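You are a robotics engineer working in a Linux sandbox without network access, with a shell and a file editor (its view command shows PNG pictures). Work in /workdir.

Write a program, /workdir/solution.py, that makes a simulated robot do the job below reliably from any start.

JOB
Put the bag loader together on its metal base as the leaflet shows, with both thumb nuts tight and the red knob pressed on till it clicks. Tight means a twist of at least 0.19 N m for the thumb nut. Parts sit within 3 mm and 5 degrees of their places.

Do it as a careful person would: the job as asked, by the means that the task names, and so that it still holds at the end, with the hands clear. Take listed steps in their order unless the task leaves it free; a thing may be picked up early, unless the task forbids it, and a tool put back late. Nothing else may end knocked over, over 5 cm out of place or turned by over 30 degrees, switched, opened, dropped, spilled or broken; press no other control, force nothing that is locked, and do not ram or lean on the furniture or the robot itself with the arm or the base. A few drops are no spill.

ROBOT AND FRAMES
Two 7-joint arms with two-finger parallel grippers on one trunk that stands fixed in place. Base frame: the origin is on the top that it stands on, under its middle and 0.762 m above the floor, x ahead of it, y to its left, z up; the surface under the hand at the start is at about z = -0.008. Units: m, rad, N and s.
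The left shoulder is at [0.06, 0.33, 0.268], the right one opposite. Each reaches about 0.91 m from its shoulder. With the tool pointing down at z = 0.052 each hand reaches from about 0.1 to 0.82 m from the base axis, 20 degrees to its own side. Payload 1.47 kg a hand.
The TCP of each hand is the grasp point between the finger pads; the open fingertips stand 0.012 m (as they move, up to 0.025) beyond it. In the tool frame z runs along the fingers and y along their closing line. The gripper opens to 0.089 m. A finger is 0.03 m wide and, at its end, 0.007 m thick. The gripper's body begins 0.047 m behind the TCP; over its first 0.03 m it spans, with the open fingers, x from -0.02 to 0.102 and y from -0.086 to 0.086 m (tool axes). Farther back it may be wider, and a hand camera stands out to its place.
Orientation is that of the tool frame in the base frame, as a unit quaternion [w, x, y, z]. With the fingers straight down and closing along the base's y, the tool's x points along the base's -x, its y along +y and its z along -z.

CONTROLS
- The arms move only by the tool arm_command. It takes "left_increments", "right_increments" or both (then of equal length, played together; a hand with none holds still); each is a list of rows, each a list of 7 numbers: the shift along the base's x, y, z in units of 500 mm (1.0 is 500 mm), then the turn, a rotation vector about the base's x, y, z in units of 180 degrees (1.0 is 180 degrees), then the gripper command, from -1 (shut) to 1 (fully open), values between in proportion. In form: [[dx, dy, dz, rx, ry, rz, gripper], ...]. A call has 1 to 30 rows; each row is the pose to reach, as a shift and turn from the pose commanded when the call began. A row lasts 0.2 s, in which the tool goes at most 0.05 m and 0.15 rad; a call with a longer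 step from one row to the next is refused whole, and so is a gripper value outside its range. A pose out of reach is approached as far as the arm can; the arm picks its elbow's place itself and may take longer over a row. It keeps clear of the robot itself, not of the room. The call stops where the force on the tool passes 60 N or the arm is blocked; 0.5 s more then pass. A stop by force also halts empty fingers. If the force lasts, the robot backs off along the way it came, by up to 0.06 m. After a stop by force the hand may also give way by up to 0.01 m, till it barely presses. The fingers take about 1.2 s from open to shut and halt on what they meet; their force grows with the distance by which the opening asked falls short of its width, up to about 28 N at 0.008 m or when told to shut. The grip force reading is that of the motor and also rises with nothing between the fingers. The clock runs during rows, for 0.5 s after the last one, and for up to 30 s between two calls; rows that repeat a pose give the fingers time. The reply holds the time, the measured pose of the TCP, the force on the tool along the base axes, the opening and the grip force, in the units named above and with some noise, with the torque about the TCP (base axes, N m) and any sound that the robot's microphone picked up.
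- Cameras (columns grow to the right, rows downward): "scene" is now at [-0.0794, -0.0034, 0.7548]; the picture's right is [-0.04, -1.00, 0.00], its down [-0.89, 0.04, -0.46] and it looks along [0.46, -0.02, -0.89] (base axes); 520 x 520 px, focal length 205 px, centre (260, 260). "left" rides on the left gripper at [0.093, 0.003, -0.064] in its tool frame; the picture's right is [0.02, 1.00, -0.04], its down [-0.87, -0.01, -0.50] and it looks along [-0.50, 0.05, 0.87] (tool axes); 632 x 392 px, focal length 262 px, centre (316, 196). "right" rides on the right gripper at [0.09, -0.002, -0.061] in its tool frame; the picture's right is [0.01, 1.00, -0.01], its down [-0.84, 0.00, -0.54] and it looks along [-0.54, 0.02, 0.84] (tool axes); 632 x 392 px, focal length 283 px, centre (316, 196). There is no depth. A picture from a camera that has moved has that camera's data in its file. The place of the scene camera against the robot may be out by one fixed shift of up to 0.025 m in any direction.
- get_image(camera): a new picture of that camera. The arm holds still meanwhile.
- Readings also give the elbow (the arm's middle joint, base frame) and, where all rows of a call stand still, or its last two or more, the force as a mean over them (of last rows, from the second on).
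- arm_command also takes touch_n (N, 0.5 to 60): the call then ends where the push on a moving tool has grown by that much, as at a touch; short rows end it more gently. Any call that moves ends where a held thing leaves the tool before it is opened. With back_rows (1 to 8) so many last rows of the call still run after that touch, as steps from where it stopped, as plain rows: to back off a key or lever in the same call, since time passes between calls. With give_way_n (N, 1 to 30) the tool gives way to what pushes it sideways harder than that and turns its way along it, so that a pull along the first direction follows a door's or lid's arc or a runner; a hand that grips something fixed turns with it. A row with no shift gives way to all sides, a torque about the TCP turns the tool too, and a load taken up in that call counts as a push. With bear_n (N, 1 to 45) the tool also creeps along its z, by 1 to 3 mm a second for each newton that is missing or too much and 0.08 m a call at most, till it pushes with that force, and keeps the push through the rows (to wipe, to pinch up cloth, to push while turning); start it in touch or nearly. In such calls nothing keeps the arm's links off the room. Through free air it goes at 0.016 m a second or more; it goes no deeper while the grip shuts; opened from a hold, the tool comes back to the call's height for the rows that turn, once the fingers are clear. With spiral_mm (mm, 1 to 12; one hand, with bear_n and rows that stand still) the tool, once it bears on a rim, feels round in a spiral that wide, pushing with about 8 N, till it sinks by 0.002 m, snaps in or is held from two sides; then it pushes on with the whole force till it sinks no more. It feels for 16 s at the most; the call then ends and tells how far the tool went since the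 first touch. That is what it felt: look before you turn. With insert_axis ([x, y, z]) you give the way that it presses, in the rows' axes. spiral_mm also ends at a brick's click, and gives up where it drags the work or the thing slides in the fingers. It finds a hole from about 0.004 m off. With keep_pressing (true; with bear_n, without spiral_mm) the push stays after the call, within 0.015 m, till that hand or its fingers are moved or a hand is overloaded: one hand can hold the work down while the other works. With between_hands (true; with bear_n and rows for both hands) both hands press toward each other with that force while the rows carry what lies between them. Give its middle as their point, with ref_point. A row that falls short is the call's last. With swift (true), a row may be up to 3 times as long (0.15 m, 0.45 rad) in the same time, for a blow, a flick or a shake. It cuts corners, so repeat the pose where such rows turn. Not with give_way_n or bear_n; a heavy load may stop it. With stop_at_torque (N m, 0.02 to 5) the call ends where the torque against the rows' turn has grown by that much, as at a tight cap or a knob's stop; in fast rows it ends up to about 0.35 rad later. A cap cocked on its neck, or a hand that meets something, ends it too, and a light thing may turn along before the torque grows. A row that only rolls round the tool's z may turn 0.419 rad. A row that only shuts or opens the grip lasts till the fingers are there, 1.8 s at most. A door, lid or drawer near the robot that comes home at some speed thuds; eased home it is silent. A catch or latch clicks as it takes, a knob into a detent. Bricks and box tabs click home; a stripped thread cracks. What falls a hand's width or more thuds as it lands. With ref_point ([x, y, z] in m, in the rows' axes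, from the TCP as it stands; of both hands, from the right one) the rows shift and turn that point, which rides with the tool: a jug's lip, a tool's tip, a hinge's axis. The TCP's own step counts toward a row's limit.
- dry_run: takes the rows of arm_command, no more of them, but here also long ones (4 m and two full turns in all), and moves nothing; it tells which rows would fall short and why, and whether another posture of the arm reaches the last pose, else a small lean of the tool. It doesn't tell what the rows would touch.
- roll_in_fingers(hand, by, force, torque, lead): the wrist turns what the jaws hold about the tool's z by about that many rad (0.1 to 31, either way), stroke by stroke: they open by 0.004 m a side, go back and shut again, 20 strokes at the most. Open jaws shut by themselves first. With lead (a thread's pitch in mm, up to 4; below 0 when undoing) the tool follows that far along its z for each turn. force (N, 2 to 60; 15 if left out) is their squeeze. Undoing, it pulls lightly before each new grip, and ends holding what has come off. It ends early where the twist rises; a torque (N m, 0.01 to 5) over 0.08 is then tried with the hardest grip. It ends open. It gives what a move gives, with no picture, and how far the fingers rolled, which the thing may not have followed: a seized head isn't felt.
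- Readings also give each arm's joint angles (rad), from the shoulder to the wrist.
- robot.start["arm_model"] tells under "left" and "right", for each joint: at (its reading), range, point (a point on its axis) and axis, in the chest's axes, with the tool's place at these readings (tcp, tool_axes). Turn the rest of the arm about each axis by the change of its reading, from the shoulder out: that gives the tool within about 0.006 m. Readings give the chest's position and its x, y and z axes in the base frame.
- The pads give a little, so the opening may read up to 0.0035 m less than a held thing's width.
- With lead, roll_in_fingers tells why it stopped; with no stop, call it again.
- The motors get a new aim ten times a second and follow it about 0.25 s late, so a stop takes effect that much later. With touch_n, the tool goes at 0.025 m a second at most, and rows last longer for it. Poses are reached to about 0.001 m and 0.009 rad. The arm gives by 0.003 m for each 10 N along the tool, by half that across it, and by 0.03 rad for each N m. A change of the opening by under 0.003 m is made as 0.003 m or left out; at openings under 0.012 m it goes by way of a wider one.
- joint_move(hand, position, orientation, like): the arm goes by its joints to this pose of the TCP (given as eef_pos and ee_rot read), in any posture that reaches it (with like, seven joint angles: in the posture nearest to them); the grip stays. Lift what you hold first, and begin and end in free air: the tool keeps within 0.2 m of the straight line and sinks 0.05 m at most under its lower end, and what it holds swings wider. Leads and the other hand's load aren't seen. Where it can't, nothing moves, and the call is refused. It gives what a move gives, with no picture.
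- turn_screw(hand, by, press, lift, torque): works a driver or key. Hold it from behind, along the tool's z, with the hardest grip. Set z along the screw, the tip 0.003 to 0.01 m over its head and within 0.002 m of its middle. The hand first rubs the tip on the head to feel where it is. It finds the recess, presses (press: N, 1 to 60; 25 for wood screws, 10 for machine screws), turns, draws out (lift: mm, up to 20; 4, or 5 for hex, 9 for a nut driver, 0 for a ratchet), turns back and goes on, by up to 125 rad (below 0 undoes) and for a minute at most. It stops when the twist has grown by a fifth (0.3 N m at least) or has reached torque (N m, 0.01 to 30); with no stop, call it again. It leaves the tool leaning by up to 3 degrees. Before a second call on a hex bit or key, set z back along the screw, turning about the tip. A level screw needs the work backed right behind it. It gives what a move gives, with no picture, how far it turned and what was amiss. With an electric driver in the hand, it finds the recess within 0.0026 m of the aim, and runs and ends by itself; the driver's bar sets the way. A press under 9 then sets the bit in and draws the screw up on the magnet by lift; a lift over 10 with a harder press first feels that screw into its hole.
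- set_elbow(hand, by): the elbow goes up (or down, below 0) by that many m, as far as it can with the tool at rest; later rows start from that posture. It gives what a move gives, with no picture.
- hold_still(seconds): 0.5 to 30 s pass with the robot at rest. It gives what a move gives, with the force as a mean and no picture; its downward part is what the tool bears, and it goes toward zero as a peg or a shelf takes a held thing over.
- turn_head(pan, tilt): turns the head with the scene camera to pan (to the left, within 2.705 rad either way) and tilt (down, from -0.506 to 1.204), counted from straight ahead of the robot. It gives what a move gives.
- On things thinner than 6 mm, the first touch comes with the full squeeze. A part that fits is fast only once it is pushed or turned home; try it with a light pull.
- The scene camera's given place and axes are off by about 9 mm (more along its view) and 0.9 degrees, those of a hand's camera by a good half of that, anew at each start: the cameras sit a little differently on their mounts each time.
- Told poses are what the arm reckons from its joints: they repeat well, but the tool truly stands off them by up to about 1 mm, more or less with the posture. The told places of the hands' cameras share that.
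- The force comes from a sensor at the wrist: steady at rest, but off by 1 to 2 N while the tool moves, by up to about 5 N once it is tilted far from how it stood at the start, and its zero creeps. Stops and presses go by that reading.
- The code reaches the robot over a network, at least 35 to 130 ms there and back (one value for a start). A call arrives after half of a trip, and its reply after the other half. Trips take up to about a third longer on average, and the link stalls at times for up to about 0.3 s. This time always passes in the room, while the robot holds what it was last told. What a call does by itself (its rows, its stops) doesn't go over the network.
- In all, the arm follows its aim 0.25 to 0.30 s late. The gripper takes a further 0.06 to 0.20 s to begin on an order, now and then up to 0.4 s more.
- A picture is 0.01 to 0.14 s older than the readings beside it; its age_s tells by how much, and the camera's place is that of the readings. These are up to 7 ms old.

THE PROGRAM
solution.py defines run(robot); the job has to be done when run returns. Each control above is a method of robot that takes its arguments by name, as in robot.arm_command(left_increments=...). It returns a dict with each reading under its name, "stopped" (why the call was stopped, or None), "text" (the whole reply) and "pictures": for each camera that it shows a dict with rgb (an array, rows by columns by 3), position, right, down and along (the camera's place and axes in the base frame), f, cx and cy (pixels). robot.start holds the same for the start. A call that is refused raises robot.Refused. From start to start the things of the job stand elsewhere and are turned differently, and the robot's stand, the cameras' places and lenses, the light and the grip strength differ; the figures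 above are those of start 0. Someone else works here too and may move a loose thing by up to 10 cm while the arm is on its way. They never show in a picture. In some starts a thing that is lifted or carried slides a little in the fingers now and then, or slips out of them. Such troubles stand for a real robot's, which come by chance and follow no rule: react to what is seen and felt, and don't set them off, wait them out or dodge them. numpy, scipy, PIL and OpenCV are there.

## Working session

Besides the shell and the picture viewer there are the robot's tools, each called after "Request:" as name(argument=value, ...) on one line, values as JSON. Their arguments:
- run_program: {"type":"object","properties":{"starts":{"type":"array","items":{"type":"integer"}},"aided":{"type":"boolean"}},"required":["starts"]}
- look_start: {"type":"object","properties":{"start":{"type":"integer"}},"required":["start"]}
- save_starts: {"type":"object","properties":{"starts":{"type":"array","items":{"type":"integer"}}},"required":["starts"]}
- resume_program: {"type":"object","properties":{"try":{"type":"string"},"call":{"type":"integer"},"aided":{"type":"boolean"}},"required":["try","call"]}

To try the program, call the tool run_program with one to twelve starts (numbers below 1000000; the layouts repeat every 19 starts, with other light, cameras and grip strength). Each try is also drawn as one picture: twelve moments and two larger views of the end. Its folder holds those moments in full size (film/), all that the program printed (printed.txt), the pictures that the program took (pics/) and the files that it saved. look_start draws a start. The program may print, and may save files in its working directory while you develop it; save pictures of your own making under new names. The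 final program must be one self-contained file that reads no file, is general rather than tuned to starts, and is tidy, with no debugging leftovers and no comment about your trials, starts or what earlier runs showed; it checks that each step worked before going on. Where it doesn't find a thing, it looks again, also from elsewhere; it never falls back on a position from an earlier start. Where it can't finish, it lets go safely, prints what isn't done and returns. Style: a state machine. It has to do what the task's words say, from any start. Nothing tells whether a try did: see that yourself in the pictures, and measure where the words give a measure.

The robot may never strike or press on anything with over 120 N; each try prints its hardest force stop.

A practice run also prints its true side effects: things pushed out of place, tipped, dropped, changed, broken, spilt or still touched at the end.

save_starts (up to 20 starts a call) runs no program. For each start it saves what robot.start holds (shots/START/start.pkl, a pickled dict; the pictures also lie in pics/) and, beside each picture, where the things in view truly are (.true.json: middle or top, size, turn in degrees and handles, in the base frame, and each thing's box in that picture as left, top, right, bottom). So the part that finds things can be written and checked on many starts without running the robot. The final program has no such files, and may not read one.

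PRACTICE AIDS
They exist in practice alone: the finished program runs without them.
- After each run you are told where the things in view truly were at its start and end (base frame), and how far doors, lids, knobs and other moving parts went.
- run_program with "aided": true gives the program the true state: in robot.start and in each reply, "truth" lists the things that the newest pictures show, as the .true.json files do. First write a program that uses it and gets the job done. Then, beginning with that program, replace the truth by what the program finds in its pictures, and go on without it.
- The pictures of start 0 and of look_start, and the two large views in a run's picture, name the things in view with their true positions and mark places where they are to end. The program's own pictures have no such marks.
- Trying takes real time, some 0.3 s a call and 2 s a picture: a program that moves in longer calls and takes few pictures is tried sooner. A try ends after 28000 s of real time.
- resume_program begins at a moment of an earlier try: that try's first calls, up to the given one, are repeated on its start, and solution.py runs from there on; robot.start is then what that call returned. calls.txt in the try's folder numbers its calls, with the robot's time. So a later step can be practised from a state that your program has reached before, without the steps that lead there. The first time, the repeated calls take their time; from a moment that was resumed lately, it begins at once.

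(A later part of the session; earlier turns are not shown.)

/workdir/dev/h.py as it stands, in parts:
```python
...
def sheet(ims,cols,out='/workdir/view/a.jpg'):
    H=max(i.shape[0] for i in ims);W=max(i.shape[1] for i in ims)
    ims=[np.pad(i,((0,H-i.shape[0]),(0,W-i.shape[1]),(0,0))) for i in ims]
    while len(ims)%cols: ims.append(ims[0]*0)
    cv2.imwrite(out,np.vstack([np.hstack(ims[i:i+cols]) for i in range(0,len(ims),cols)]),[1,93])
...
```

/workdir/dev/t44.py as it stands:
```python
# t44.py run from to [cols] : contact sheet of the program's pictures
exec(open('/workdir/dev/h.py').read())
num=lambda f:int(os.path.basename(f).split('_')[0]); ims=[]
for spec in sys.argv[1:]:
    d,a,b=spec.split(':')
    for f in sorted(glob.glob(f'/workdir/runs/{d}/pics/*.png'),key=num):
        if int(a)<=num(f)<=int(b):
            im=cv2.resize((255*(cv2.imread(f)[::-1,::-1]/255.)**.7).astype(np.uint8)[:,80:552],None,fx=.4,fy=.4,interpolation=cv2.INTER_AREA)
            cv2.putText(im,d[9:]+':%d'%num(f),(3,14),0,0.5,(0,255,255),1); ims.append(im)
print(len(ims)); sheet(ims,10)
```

View /workdir/view/a.jpg

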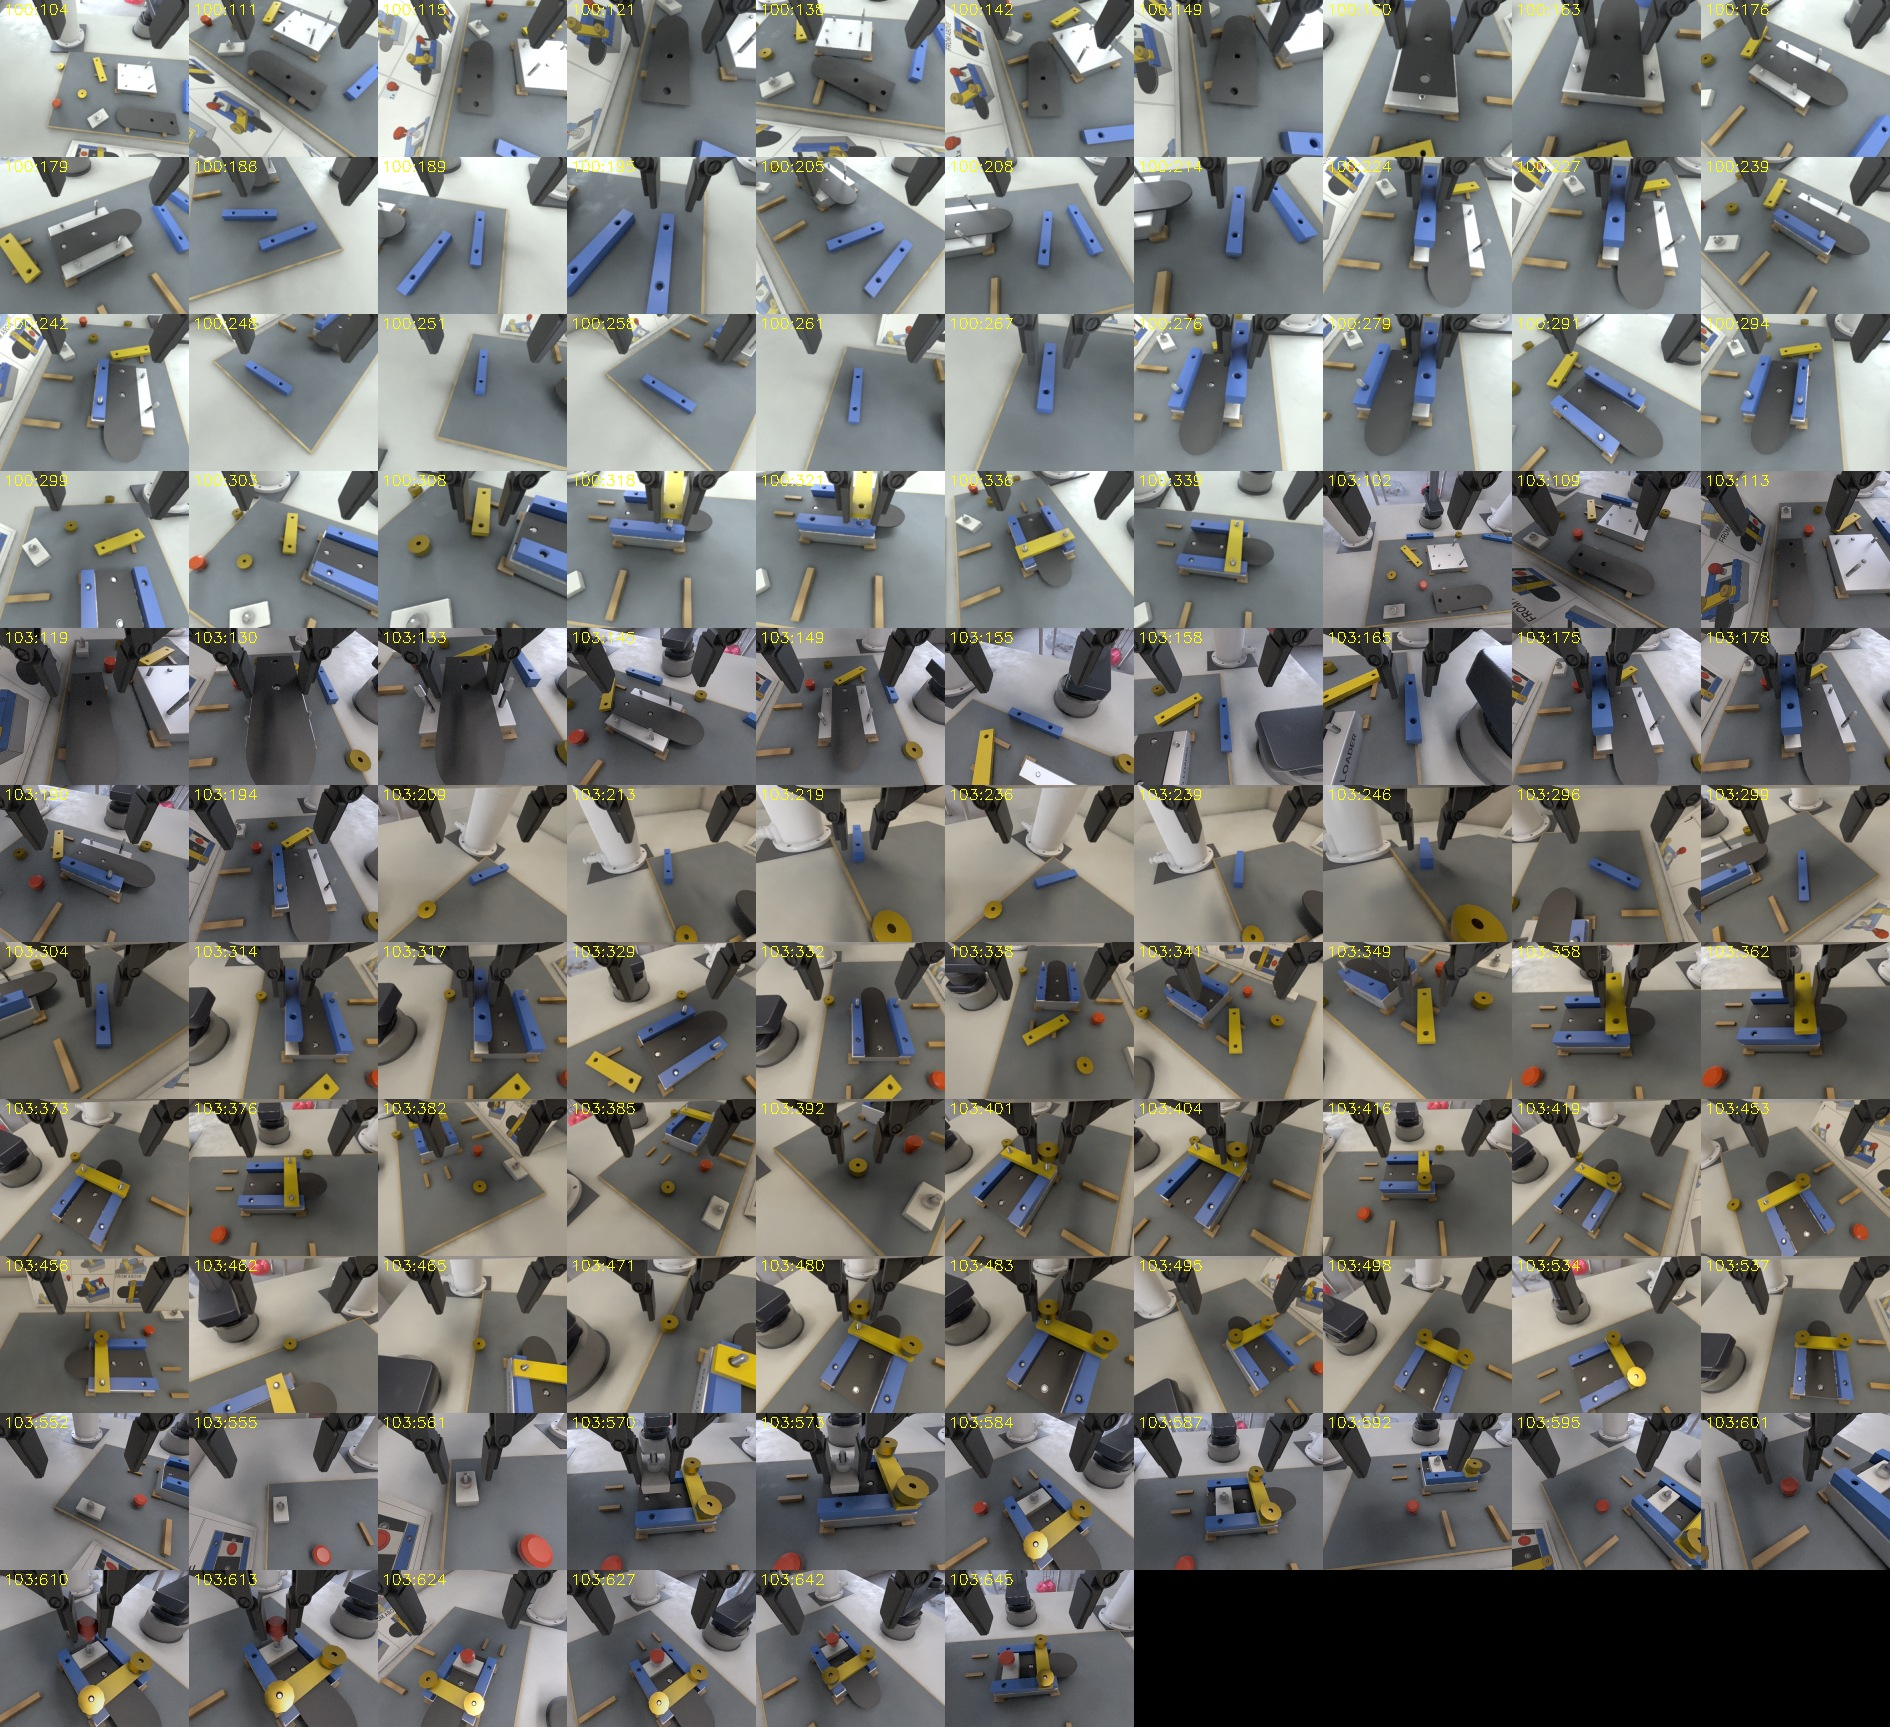

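Request:
run_program(starts=[112,113,114,115,116,117,118,119,120,121,122,123], aided=false)

```text
start 112: the program ran to its end; ended at 1143 s after 582 calls; force stops 0; side effects: none; picture: runs/037_start112/film.png
truly, at the start (base frame, m): nose plate middle [0.371, -0.034, 0.022], turned 103.0 degrees; guide rail middle [0.133, 0.121, 0.017], turned -139.0 degrees; guide rail middle [0.227, 0.187, 0.017], turned -6.0 degrees; bridge bar middle [0.243, -0.191, 0.02], turned 67.0 degrees; pusher block middle [0.323, -0.168, 0.025], turned 45.0 degrees; thumb nut middle [0.17, -0.347, 0.007], turned 152.0 degrees; thumb nut middle [0.268, 0.034, 0.016], turned -138.0 degrees; pusher knob middle [0.362, -0.245, 0.021], turned -31.0 degrees; bag loader leaflet middle [0.52, -0.015, 0.137], turned -84.0 degrees; loader base middle [0.244, -0.072, 0.043], turned -83.0 degrees; bag loader kitting board middle [0.269, -0.05, 0.009], turned -83.0 degrees
truly, at the end (base frame, m): nose plate middle [0.241, -0.048, 0.041], turned -83.0 degrees; guide rail middle [0.28, -0.067, 0.048], turned -83.0 degrees; guide rail middle [0.207, -0.075, 0.048], turned 97.0 degrees; bridge bar middle [0.239, -0.039, 0.062], turned 97.0 degrees; pusher block middle [0.247, -0.098, 0.06], turned 97.0 degrees; thumb nut middle [0.203, -0.044, 0.074], turned -100.0 degrees; thumb nut middle [0.275, -0.034, 0.074], turned -105.0 degrees; pusher knob middle [0.247, -0.098, 0.08], turned 8.0 degrees; loader base middle [0.244, -0.071, 0.043], turned -83.0 degrees
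The bag loader is put together.

start 113: the program ran to its end; ended at 1164 s after 560 calls; force stops 0; side effects: none; picture: runs/037_start113/film.png
truly, at the start (base frame, m): nose plate middle [0.402, -0.022, 0.016], turned 103.0 degrees; guide rail middle [0.22, 0.075, 0.011], turned -143.0 degrees; guide rail middle [0.316, 0.191, 0.011], turned 47.0 degrees; bridge bar middle [0.284, -0.205, 0.014], turned 120.0 degrees; pusher block middle [0.433, -0.15, 0.018], turned 19.0 degrees; thumb nut middle [0.194, -0.217, 0.004], turned 157.0 degrees; thumb nut middle [0.403, -0.211, 0.01], turned -121.0 degrees; pusher knob middle [0.176, 0.005, 0.015], turned 22.0 degrees; bag loader leaflet middle [0.551, 0.028, 0.112], turned -77.0 degrees; loader base middle [0.287, -0.075, 0.034], turned -77.0 degrees; bag loader kitting board middle [0.31, -0.05, 0.005], turned -77.0 degrees
truly, at the end (base frame, m): nose plate middle [0.281, -0.051, 0.032], turned -77.0 degrees; guide rail middle [0.322, -0.065, 0.038], turned -77.0 degrees; guide rail middle [0.251, -0.082, 0.038], turned -77.0 degrees; bridge bar middle [0.279, -0.041, 0.05], turned 103.0 degrees; pusher block middle [0.293, -0.098, 0.049], turned -77.0 degrees; thumb nut middle [0.243, -0.05, 0.061], turned 55.0 degrees; thumb nut middle [0.314, -0.034, 0.061], turned 173.0 degrees; pusher knob middle [0.293, -0.098, 0.066], turned 7.0 degrees; loader base middle [0.286, -0.074, 0.034], turned -77.0 degrees
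The bag loader is put together.

start 114: the program ran to its end; ended at 1033 s after 522 calls; force stops 0; side effects: none; picture: runs/037_start114/film.png
truly, at the start (base frame, m): nose plate middle [0.406, -0.047, 0.014], turned -111.0 degrees; guide rail middle [0.191, 0.118, 0.009], turned -85.0 degrees; guide rail middle [0.379, 0.197, 0.009], turned 1.0 degrees; bridge bar middle [0.26, -0.161, 0.012], turned 57.0 degrees; pusher block middle [0.365, -0.156, 0.016], turned 72.0 degrees; thumb nut middle [0.319, -0.31, 0.001], turned -113.0 degrees; thumb nut middle [0.407, -0.214, 0.008], turned -85.0 degrees; pusher knob middle [0.207, 0.03, 0.013], turned 85.0 degrees; bag loader leaflet middle [0.557, -0.071, 0.12], turned -89.0 degrees; loader base middle [0.278, -0.058, 0.033], turned -92.0 degrees; bag loader kitting board middle [0.306, -0.041, 0.002], turned -92.0 degrees
truly, at the end (base frame, m): nose plate middle [0.279, -0.035, 0.031], turned -92.0 degrees; guide rail middle [0.314, -0.06, 0.037], turned -92.0 degrees; guide rail middle [0.242, -0.057, 0.037], turned -92.0 degrees; bridge bar middle [0.279, -0.026, 0.05], turned 88.0 degrees; pusher block middle [0.277, -0.084, 0.048], turned 87.0 degrees; thumb nut middle [0.243, -0.024, 0.061], turned 7.0 degrees; thumb nut middle [0.315, -0.027, 0.061], turned -86.0 degrees; pusher knob middle [0.277, -0.084, 0.066], turned 52.0 degrees; loader base middle [0.277, -0.058, 0.033], turned -92.0 degrees
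The bag loader is put together.

start 115: the program ran to its end; ended at 1075 s after 521 calls; force stops 0; side effects: none; picture: runs/037_start115/film.png
truly, at the start (base frame, m): nose plate middle [0.479, 0.019, 0.017], turned 108.0 degrees; guide rail middle [0.285, 0.173, 0.012], turned -107.0 degrees; guide rail middle [0.223, 0.074, 0.012], turned -73.0 degrees; bridge bar middle [0.349, -0.167, 0.015], turned 91.0 degrees; pusher block middle [0.366, 0.126, 0.019], turned -176.0 degrees; thumb nut middle [0.253, -0.304, 0.003], turned -121.0 degrees; thumb nut middle [0.228, -0.117, 0.004], turned 155.0 degrees; pusher knob middle [0.427, -0.224, 0.016], turned 173.0 degrees; loader base middle [0.346, -0.034, 0.036], turned -79.0 degrees; bag loader kitting board middle [0.372, -0.008, 0.005], turned -79.0 degrees; bag loader leaflet middle [0.641, 0.042, 0.118], turned -81.0 degrees
truly, at the end (base frame, m): nose plate middle [0.341, -0.009, 0.034], turned -78.0 degrees; guide rail middle [0.307, -0.042, 0.041], turned -78.0 degrees; guide rail middle [0.384, -0.026, 0.041], turned -78.0 degrees; bridge bar middle [0.338, 0.0, 0.053], turned 102.0 degrees; pusher block middle [0.352, -0.063, 0.052], turned -79.0 degrees; thumb nut middle [0.378, 0.008, 0.065], turned 76.0 degrees; thumb nut middle [0.3, -0.007, 0.065], turned 40.0 degrees; pusher knob middle [0.352, -0.063, 0.069], turned -141.0 degrees
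The bag loader is put together.

start 116: the program ran to its end; ended at 1014 s after 539 calls; force stops 0; side effects: none; picture: runs/037_start116/film.png
truly, at the start (base frame, m): nose plate middle [0.461, 0.078, 0.023], turned -116.0 degrees; guide rail middle [0.554, 0.29, 0.018], turned 156.0 degrees; guide rail middle [0.263, 0.224, 0.018], turned -136.0 degrees; bridge bar middle [0.234, 0.031, 0.021], turned -106.0 degrees; pusher block middle [0.366, -0.075, 0.026], turned -35.0 degrees; thumb nut middle [0.092, -0.023, 0.017], turned -150.0 degrees; thumb nut middle [0.224, -0.053, 0.017], turned -133.0 degrees; pusher knob middle [0.281, -0.07, 0.022], turned 2.0 degrees; loader base middle [0.334, 0.129, 0.044], turned -123.0 degrees; bag loader kitting board middle [0.371, 0.129, 0.01], turned -123.0 degrees; bag loader leaflet middle [0.597, -0.033, 0.141], turned -122.0 degrees
truly, at the end (base frame, m): nose plate middle [0.348, 0.151, 0.042], turned -123.0 degrees; guide rail middle [0.3, 0.151, 0.05], turned 57.0 degrees; guide rail middle [0.367, 0.108, 0.05], turned -123.0 degrees; bridge bar middle [0.353, 0.159, 0.064], turned -123.0 degrees; pusher block middle [0.317, 0.104, 0.062], turned 57.0 degrees; thumb nut middle [0.319, 0.181, 0.076], turned -37.0 degrees; thumb nut middle [0.386, 0.138, 0.076], turned -5.0 degrees; pusher knob middle [0.317, 0.104, 0.082], turned 28.0 degrees; loader base middle [0.333, 0.129, 0.044], turned -123.0 degrees; bag loader kitting board middle [0.371, 0.129, 0.01], turned -123.0 degrees
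The bag loader is put together.

start 117: the program ran to its end; ended at 1079 s after 548 calls; force stops 0; side effects: none; picture: runs/037_start117/film.png
truly, at the start (base frame, m): nose plate middle [0.398, 0.074, 0.019], turned -107.0 degrees; guide rail middle [0.171, 0.064, 0.013], turned 109.0 degrees; guide rail middle [0.222, 0.186, 0.013], turned 67.0 degrees; bridge bar middle [0.229, -0.075, 0.017], turned -92.0 degrees; pusher block middle [0.371, -0.071, 0.021], turned -141.0 degrees; thumb nut middle [0.145, -0.102, 0.012], turned -80.0 degrees; thumb nut middle [0.306, -0.222, 0.003], turned -115.0 degrees; pusher knob middle [0.34, -0.133, 0.018], turned -82.0 degrees; bag loader leaflet middle [0.568, 0.119, 0.126], turned -92.0 degrees; loader base middle [0.266, 0.06, 0.04], turned -93.0 degrees; bag loader kitting board middle [0.297, 0.079, 0.006], turned -93.0 degrees
truly, at the end (base frame, m): nose plate middle [0.267, 0.085, 0.037], turned -93.0 degrees; guide rail middle [0.305, 0.058, 0.045], turned 87.0 degrees; guide rail middle [0.227, 0.062, 0.045], turned 87.0 degrees; bridge bar middle [0.268, 0.095, 0.058], turned -93.0 degrees; pusher block middle [0.264, 0.031, 0.057], turned -93.0 degrees; thumb nut middle [0.307, 0.093, 0.071], turned 179.0 degrees; thumb nut middle [0.228, 0.097, 0.071], turned 58.0 degrees; pusher knob middle [0.264, 0.031, 0.076], turned -56.0 degrees; bag loader kitting board middle [0.297, 0.079, 0.006], turned -93.0 degrees; loader base middle [0.266, 0.06, 0.04], turned -93.0 degrees; bag loader leaflet middle [0.568, 0.119, 0.126], turned -92.0 degrees
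Trouble: the thumb nut has moved
The bag loader is put together.

start 118: the program ran to its end; ended at 979 s after 520 calls; force stops 0; side effects: none; picture: runs/037_start118/film.png
truly, at the start (base frame, m): nose plate middle [0.464, -0.097, 0.016], turned -63.0 degrees; guide rail middle [0.265, 0.086, 0.011], turned -73.0 degrees; guide rail middle [0.366, 0.08, 0.011], turned -123.0 degrees; bridge bar middle [0.298, -0.218, 0.014], turned -107.0 degrees; pusher block middle [0.383, -0.252, 0.018], turned 172.0 degrees; thumb nut middle [0.473, -0.296, 0.01], turned -20.0 degrees; thumb nut middle [0.366, -0.004, 0.01], turned -171.0 degrees; pusher knob middle [0.217, -0.343, 0.015], turned -8.0 degrees; loader base middle [0.331, -0.104, 0.035], turned -96.0 degrees; bag loader kitting board middle [0.363, -0.087, 0.004], turned -96.0 degrees; bag loader leaflet middle [0.639, -0.146, 0.124], turned -98.0 degrees
truly, at the end (base frame, m): nose plate middle [0.333, -0.079, 0.033], turned -96.0 degrees; guide rail middle [0.37, -0.108, 0.04], turned -96.0 degrees; guide rail middle [0.292, -0.099, 0.04], turned -96.0 degrees; bridge bar middle [0.335, -0.069, 0.052], turned -97.0 degrees; pusher block middle [0.328, -0.132, 0.051], turned 83.0 degrees; thumb nut middle [0.296, -0.065, 0.063], turned -130.0 degrees; thumb nut middle [0.374, -0.073, 0.063], turned 110.0 degrees; pusher knob middle [0.328, -0.132, 0.068], turned -45.0 degrees; loader base middle [0.331, -0.104, 0.035], turned -96.0 degrees; bag loader kitting board middle [0.363, -0.087, 0.004], turned -96.0 degrees
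The bag loader is put together.

start 119: the program ran to its end; ended at 1271 s after 673 calls; force stops 0; side effects: none; picture: runs/037_start119/film.png
truly, at the start (base frame, m): nose plate middle [0.378, -0.074, 0.012], turned 85.0 degrees; guide rail middle [0.251, 0.138, 0.008], turned -178.0 degrees; guide rail middle [0.306, 0.064, 0.008], turned -21.0 degrees; bridge bar middle [0.223, -0.201, 0.01], turned 106.0 degrees; pusher block middle [0.379, -0.202, 0.014], turned 35.0 degrees; thumb nut middle [0.313, -0.251, 0.007], turned 124.0 degrees; thumb nut middle [0.213, -0.338, 0.0], turned 132.0 degrees; pusher knob middle [0.345, -0.319, 0.011], turned 1.0 degrees; bag loader leaflet middle [0.532, -0.089, 0.102], turned -94.0 degrees; bag loader kitting board middle [0.286, -0.072, 0.001], turned -94.0 degrees; loader base middle [0.257, -0.088, 0.029], turned -94.0 degrees
truly, at the end (base frame, m): nose plate middle [0.258, -0.066, 0.028], turned -94.0 degrees; guide rail middle [0.221, -0.085, 0.034], turned -94.0 degrees; guide rail middle [0.292, -0.091, 0.034], turned 86.0 degrees; bridge bar middle [0.258, -0.056, 0.045], turned 86.0 degrees; pusher block middle [0.256, -0.114, 0.044], turned 86.0 degrees; thumb nut middle [0.295, -0.058, 0.055], turned 129.0 degrees; thumb nut middle [0.223, -0.053, 0.055], turned 60.0 degrees; pusher knob middle [0.256, -0.114, 0.06], turned 60.0 degrees; loader base middle [0.257, -0.088, 0.029], turned -94.0 degrees; bag loader kitting board middle [0.286, -0.072, 0.001], turned -94.0 degrees; bag loader leaflet middle [0.532, -0.089, 0.102], turned -94.0 degrees
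Trouble: stopped (left hand): the held thing left the tool; the commanded pose is now the measured one
The bag loader is put together.

start 120: the program ran to its end; ended at 1012 s after 522 calls; force stops 0; side effects: none; picture: runs/037_start120/film.png
truly, at the start (base frame, m): nose plate middle [0.305, -0.008, 0.018], turned -110.0 degrees; guide rail middle [0.108, 0.087, 0.013], turned 93.0 degrees; guide rail middle [0.228, 0.172, 0.013], turned 154.0 degrees; bridge bar middle [0.138, -0.093, 0.016], turned -97.0 degrees; pusher block middle [0.288, -0.155, 0.02], turned -170.0 degrees; thumb nut middle [0.246, 0.115, 0.012], turned 49.0 degrees; thumb nut middle [0.213, -0.188, 0.012], turned 136.0 degrees; pusher knob middle [0.18, -0.22, 0.017], turned 165.0 degrees; bag loader leaflet middle [0.455, -0.033, 0.112], turned -103.0 degrees; bag loader kitting board middle [0.217, 0.014, 0.007], turned -103.0 degrees; loader base middle [0.187, 0.003, 0.035], turned -103.0 degrees
truly, at the end (base frame, m): nose plate middle [0.192, 0.025, 0.033], turned -103.0 degrees; guide rail middle [0.153, 0.012, 0.039], turned 77.0 degrees; guide rail middle [0.221, -0.004, 0.039], turned 77.0 degrees; bridge bar middle [0.194, 0.034, 0.05], turned -103.0 degrees; pusher block middle [0.182, -0.021, 0.049], turned -103.0 degrees; thumb nut middle [0.16, 0.042, 0.061], turned -121.0 degrees; thumb nut middle [0.228, 0.026, 0.061], turned 167.0 degrees; pusher knob middle [0.182, -0.021, 0.065], turned -92.0 degrees
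The bag loader is put together.

start 121: the program ran to its end; ended at 1200 s after 572 calls; force stops 0; side effects: none; picture: runs/037_start121/film.png
truly, at the start (base frame, m): nose plate middle [0.368, 0.012, 0.021], turned 72.0 degrees; guide rail middle [0.128, -0.058, 0.015], turned -170.0 degrees; guide rail middle [0.181, 0.159, 0.016], turned 148.0 degrees; bridge bar middle [0.219, -0.119, 0.019], turned -63.0 degrees; pusher block middle [0.342, -0.175, 0.023], turned -152.0 degrees; thumb nut middle [0.402, -0.17, 0.015], turned -123.0 degrees; thumb nut middle [0.205, -0.27, 0.007], turned 17.0 degrees; pusher knob middle [0.277, -0.167, 0.02], turned -62.0 degrees; bag loader leaflet middle [0.526, -0.02, 0.124], turned -87.0 degrees; loader base middle [0.245, -0.014, 0.039], turned -87.0 degrees; bag loader kitting board middle [0.271, 0.006, 0.009], turned -87.0 degrees
truly, at the end (base frame, m): nose plate middle [0.244, 0.008, 0.038], turned -87.0 degrees; guide rail middle [0.209, -0.017, 0.044], turned -86.0 degrees; guide rail middle [0.28, -0.012, 0.044], turned 93.0 degrees; bridge bar middle [0.243, 0.018, 0.056], turned -87.0 degrees; pusher block middle [0.247, -0.04, 0.055], turned 94.0 degrees; thumb nut middle [0.207, 0.015, 0.068], turned -97.0 degrees; thumb nut middle [0.278, 0.02, 0.068], turned 44.0 degrees; pusher knob middle [0.247, -0.04, 0.072], turned -29.0 degrees
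Trouble: stopped (left hand): the held thing left the tool; the commanded pose is now the measured one
Trouble: stopped in row 4 (left hand): the held thing left the tool; the commanded pose is now the measured one
The bag loader is put together.

start 122: the program ran to its end; ended at 1012 s after 526 calls; force stops 0; side effects: none; picture: runs/037_start122/film.png
truly, at the start (base frame, m): nose plate middle [0.346, 0.023, 0.022], turned -89.0 degrees; guide rail middle [0.156, 0.242, 0.017], turned -112.0 degrees; guide rail middle [0.106, -0.065, 0.017], turned -93.0 degrees; bridge bar middle [0.196, -0.11, 0.02], turned -56.0 degrees; pusher block middle [0.357, -0.166, 0.024], turned -1.0 degrees; thumb nut middle [0.117, 0.094, 0.016], turned 123.0 degrees; thumb nut middle [0.26, -0.175, 0.016], turned -163.0 degrees; pusher knob middle [0.303, -0.082, 0.021], turned 124.0 degrees; bag loader leaflet middle [0.506, 0.049, 0.127], turned -93.0 degrees; bag loader kitting board middle [0.248, 0.026, 0.009], turned -92.0 degrees; loader base middle [0.219, 0.008, 0.042], turned -92.0 degrees
truly, at the end (base frame, m): nose plate middle [0.22, 0.032, 0.04], turned -92.0 degrees; guide rail middle [0.182, 0.009, 0.047], turned -92.0 degrees; guide rail middle [0.257, 0.007, 0.047], turned -92.0 degrees; bridge bar middle [0.22, 0.041, 0.06], turned 88.0 degrees; pusher block middle [0.218, -0.018, 0.058], turned -92.0 degrees; thumb nut middle [0.257, 0.04, 0.071], turned 144.0 degrees; thumb nut middle [0.183, 0.043, 0.071], turned -160.0 degrees; pusher knob middle [0.218, -0.018, 0.077], turned 152.0 degrees
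The bag loader is put together.

start 123: the program ran to its end; ended at 902 s after 507 calls; force stops 0; side effects: none; picture: runs/037_start123/film.png
truly, at the start (base frame, m): nose plate middle [0.458, -0.003, 0.019], turned 98.0 degrees; guide rail middle [0.347, 0.271, 0.014], turned 33.0 degrees; guide rail middle [0.218, 0.142, 0.014], turned 97.0 degrees; bridge bar middle [0.293, -0.148, 0.017], turned -90.0 degrees; pusher block middle [0.426, -0.139, 0.022], turned 147.0 degrees; thumb nut middle [0.463, -0.215, 0.013], turned -44.0 degrees; thumb nut middle [0.337, -0.233, 0.013], turned 49.0 degrees; pusher knob middle [0.488, -0.273, 0.018], turned 141.0 degrees; bag loader leaflet middle [0.64, 0.017, 0.135], turned -92.0 degrees; bag loader kitting board middle [0.354, -0.008, 0.006], turned -90.0 degrees; loader base middle [0.324, -0.028, 0.04], turned -90.0 degrees
truly, at the end (base frame, m): nose plate middle [0.324, -0.003, 0.038], turned -90.0 degrees; guide rail middle [0.285, -0.028, 0.046], turned -90.0 degrees; guide rail middle [0.363, -0.028, 0.046], turned 89.0 degrees; bridge bar middle [0.325, 0.007, 0.06], turned -90.0 degrees; pusher block middle [0.324, -0.056, 0.058], turned 89.0 degrees; thumb nut middle [0.285, 0.007, 0.073], turned -51.0 degrees; thumb nut middle [0.363, 0.006, 0.073], turned 72.0 degrees; pusher knob middle [0.324, -0.056, 0.078], turned 113.0 degrees
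The bag loader is put together.
```

```bash
cd /workdir && python3 - <<'E'
s=open('dev/t43.py').read()
a=s.index('R={'); b=s.index("kinds=")
s=s[:a]+'''R={112:"244,-71,43,-83 241,-48,41,-83 280,-67,48,-83 207,-75,48,97 239,-39,62,97 247,-98,60,97 203,-44,74,0 275,-34,74,0 247,-98,80,0",
113:"286,-74,34,-77 281,-51,32,-77 322,-65,38,-77 251,-82,38,-77 279,-41,50,103 293,-98,49,-77 243,-50,61,0 314,-34,61,0 293,-98,66,0",
114:"277,-58,33,-92 279,-35,31,-92 314,-60,37,-92 242,-57,37,-92 279,-26,50,88 277,-84,48,87 243,-24,61,0 315,-27,61,0 277,-84,66,0",
115:"346,-34,36,-79 341,-9,34,-78 307,-42,41,-78 384,-26,41,-78 338,0,53,102 352,-63,52,-79 378,8,65,0 300,-7,65,0 352,-63,69,0",
116:"333,129,44,-123 348,151,42,-123 300,151,50,57 367,108,50,-123 353,159,64,-123 317,104,62,57 319,181,76,0 386,138,76,0 317,104,82,0",
117:"266,60,40,-93 267,85,37,-93 305,58,45,87 227,62,45,87 268,95,58,-93 264,31,57,-93 307,93,71,0 228,97,71,0 264,31,76,0",
118:"331,-104,35,-96 333,-79,33,-96 370,-108,40,-96 292,-99,40,-96 335,-69,52,-97 328,-132,51,83 296,-65,63,0 374,-73,63,0 328,-132,68,0",
119:"257,-88,29,-94 258,-66,28,-94 221,-85,34,-94 292,-91,34,86 258,-56,45,86 256,-114,44,86 295,-58,55,0 223,-53,55,0 256,-114,60,0",
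120:"187,3,35,-103 192,25,33,-103 153,12,39,77 221,-4,39,77 194,34,50,-103 182,-21,49,-103 160,42,61,0 228,26,61,0 182,-21,65,0",
121:"245,-14,39,-87 244,8,38,-87 209,-17,44,-86 280,-12,44,93 243,18,56,-87 247,-40,55,94 207,15,68,0 278,20,68,0 247,-40,72,0",
122:"219,8,42,-92 220,32,40,-92 182,9,47,-92 257,7,47,-92 220,41,60,88 218,-18,58,-92 257,40,71,0 183,43,71,0 218,-18,77,0",
123:"324,-28,40,-90 324,-3,38,-90 285,-28,46,-90 363,-28,46,89 325,7,60,-90 324,-56,58,89 285,7,73,0 363,6,73,0 324,-56,78,0"}
'''+s[b:].replace('036_','037_')
open('dev/t45.py','w').write(s)
E
python3 dev/t45.py; cp view/a.jpg view/b.jpg; python3 dev/t44.py 037_start119:95:480 037_start121:95:420
```

```text
112 plate 0.5(z-0.4)/0° rail 0.9(z-0.7)/0° rail 1.2(z-0.7)/0° bar 1.1(z-0.3)/0° pusher 1.1(z-0.4)/0° nut 1.6(z-0.8) nut 1.4(z-0.8) knob 1.1(z-0.0)
113 plate 0.4(z+0.3)/0° rail 0.8(z+0.0)/0° rail 0.8(z+0.0)/0° bar 1.0(z+0.4)/0° pusher 2.2(z+1.0)/0° nut 0.6(z+0.6) nut 0.8(z+0.6) knob 2.3(z+1.1)
114 plate 1.5(z+0.9)/0° rail 1.2(z+0.3)/0° rail 1.1(z+0.3)/0° bar 1.4(z+1.1)/0° pusher 1.2(z+0.8)/1° nut 1.3(z+0.8) nut 1.1(z+0.8) knob 1.4(z+1.1)
115 plate 0.6(z-0.6)/1° rail 0.5(z-0.3)/1° rail 1.3(z-0.3)/1° bar 1.8(z-0.7)/1° pusher 1.0(z+0.1)/0° nut 0.9(z-0.2) nut 0.6(z-0.2) knob 1.4(z-1.0)
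116 plate 1.2(z-0.4)/0° rail 0.6(z+0.1)/0° rail 0.9(z+0.1)/0° bar 0.5(z+0.2)/0° pusher 1.0(z+0.2)/0° nut 0.7(z-0.7) nut 1.0(z-0.7) knob 1.0(z-0.1)
117 plate 0.5(z-0.4)/0° rail 0.4(z+0.3)/0° rail 0.4(z+0.3)/0° bar 0.4(z-0.3)/0° pusher 1.2(z+0.6)/0° nut 0.3(z+0.2) nut 0.7(z+0.2) knob 1.0(z-0.0)
118 plate 0.8(z+0.4)/0° rail 0.7(z+0.7)/0° rail 1.1(z+0.7)/0° bar 0.4(z+0.3)/1° pusher 1.1(z+1.1)/1° nut 0.5(z-0.2) nut 0.3(z-0.2) knob 0.1(z+0.0)
119 plate 1.3(z+0.2)/0° rail 0.5(z+0.2)/0° rail 1.1(z+0.2)/0° bar 1.3(z-0.1)/0° pusher 1.0(z+0.5)/0° nut 0.6(z-0.5) nut 0.6(z-0.5) knob 0.8(z+0.1)
120 plate 0.4(z+0.2)/0° rail 1.2(z+0.2)/0° rail 0.8(z+0.2)/0° bar 0.6(z-0.1)/0° pusher 0.9(z+0.5)/0° nut 0.9(z+0.5) nut 0.6(z+0.5) knob 0.7(z+0.1)
121 plate 0.9(z-0.1)/0° rail 1.4(z-0.7)/1° rail 1.0(z-0.7)/0° bar 1.0(z-0.9)/0° pusher 0.8(z-0.2)/1° nut 1.3(z-0.2) nut 1.1(z-0.2) knob 1.2(z-0.9)
122 plate 0.6(z+0.5)/0° rail 0.6(z+0.6)/0° rail 1.2(z+0.6)/0° bar 0.8(z+0.8)/0° pusher 0.8(z+0.6)/0° nut 0.2(z-0.1) nut 0.5(z-0.1) knob 1.2(z+1.0)
123 plate 0.4(z-0.4)/0° rail 0.1(z+0.1)/0° rail 0.1(z+0.1)/1° bar 1.0(z+0.2)/0° pusher 0.2(z+0.2)/1° nut 0.3(z+0.3) nut 1.0(z+0.3) knob 0.1(z-0.1)
87
```

View /workdir/view/b.jpg

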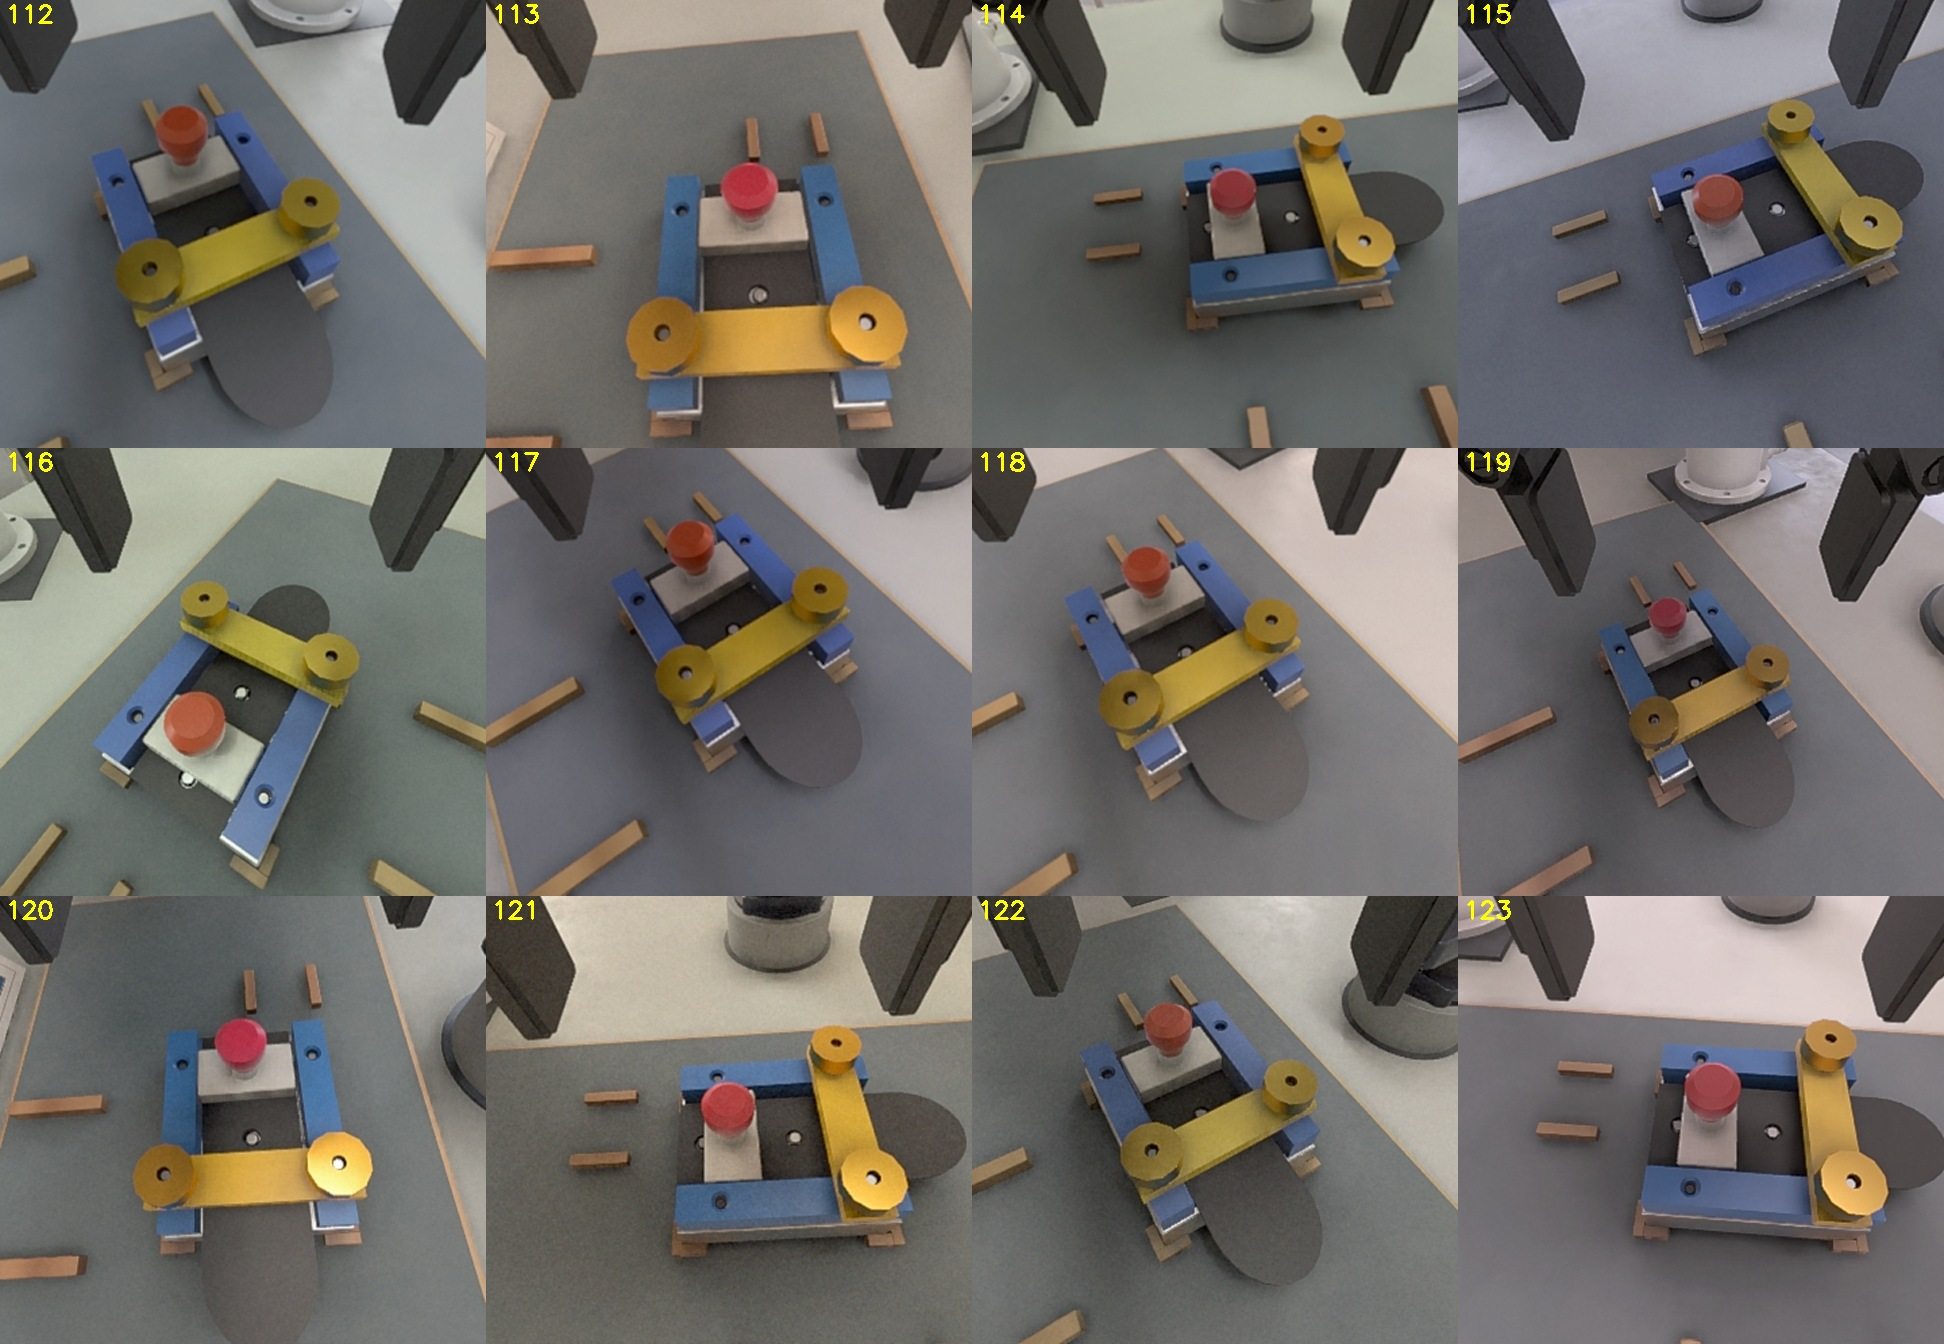

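View /workdir/view/a.jpg

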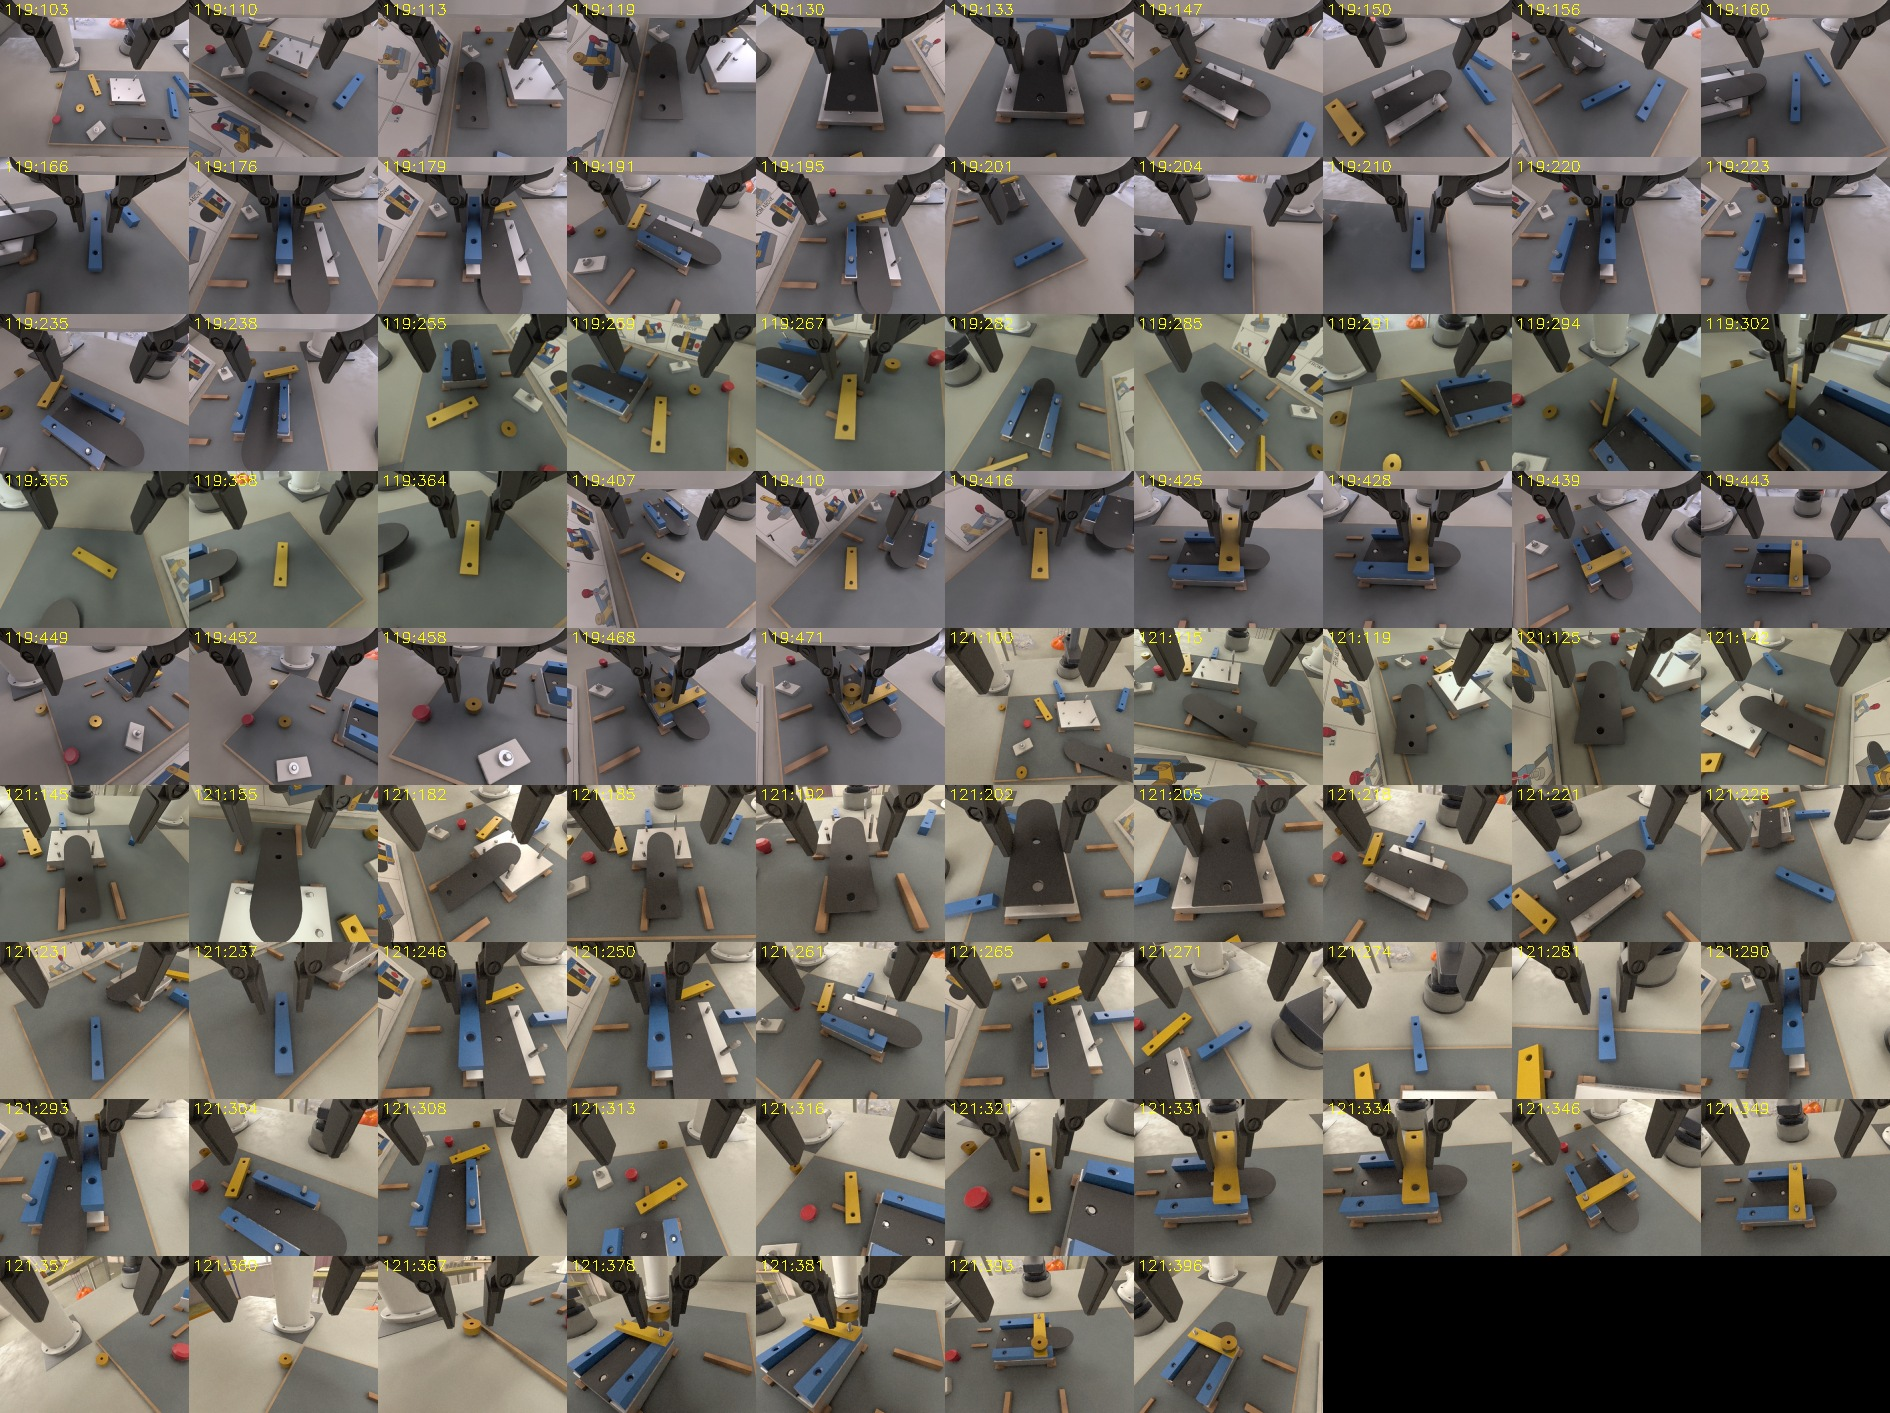

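```bash
cd /workdir && python3 - <<'E'
exec(open('/workdir/dev/h.py').read())
ims=[]
for d,n,t in (('037_start119',267,'119 bar untouched'),('037_start119',364,'119 after 1st set-down'),('037_start119',428,'119 going in'),('036_start103',178,'103 rail never dropped'),('036_start103',317,'103 dropped rail going in')):
    im=cv2.imread(glob.glob(f'/workdir/runs/{d}/pics/{n}_*.png')[0])[::-1,::-1][160:340,250:420]
    im=cv2.resize((255*(im/255.)**.7).astype(np.uint8),None,fx=2,fy=2,interpolation=cv2.INTER_CUBIC); cv2.putText(im,t,(4,18),0,0.6,(0,0,255),2); ims.append(im)
sheet(ims,5)
E
cmp solution.py runs/037_start123/solution.py && cmp solution.py runs/036_start100/solution.py && echo same; grep -n -i "open(\|pickle\|truth\|imwrite\|imread\|trial\|debug\|start [0-9]\|print(" solution.py
```

```text
same
1154:                print("Trouble:", trouble)
1307:    def ways_into_the_open(self):
1496:        for from_behind, way in itertools.product(styles, self.ways_into_the_open()):
1761:            print("The hand could not be parked:", trouble)
1764:        print("Not done: " + ", ".join(missing) if missing else "The bag loader is put together.")
```

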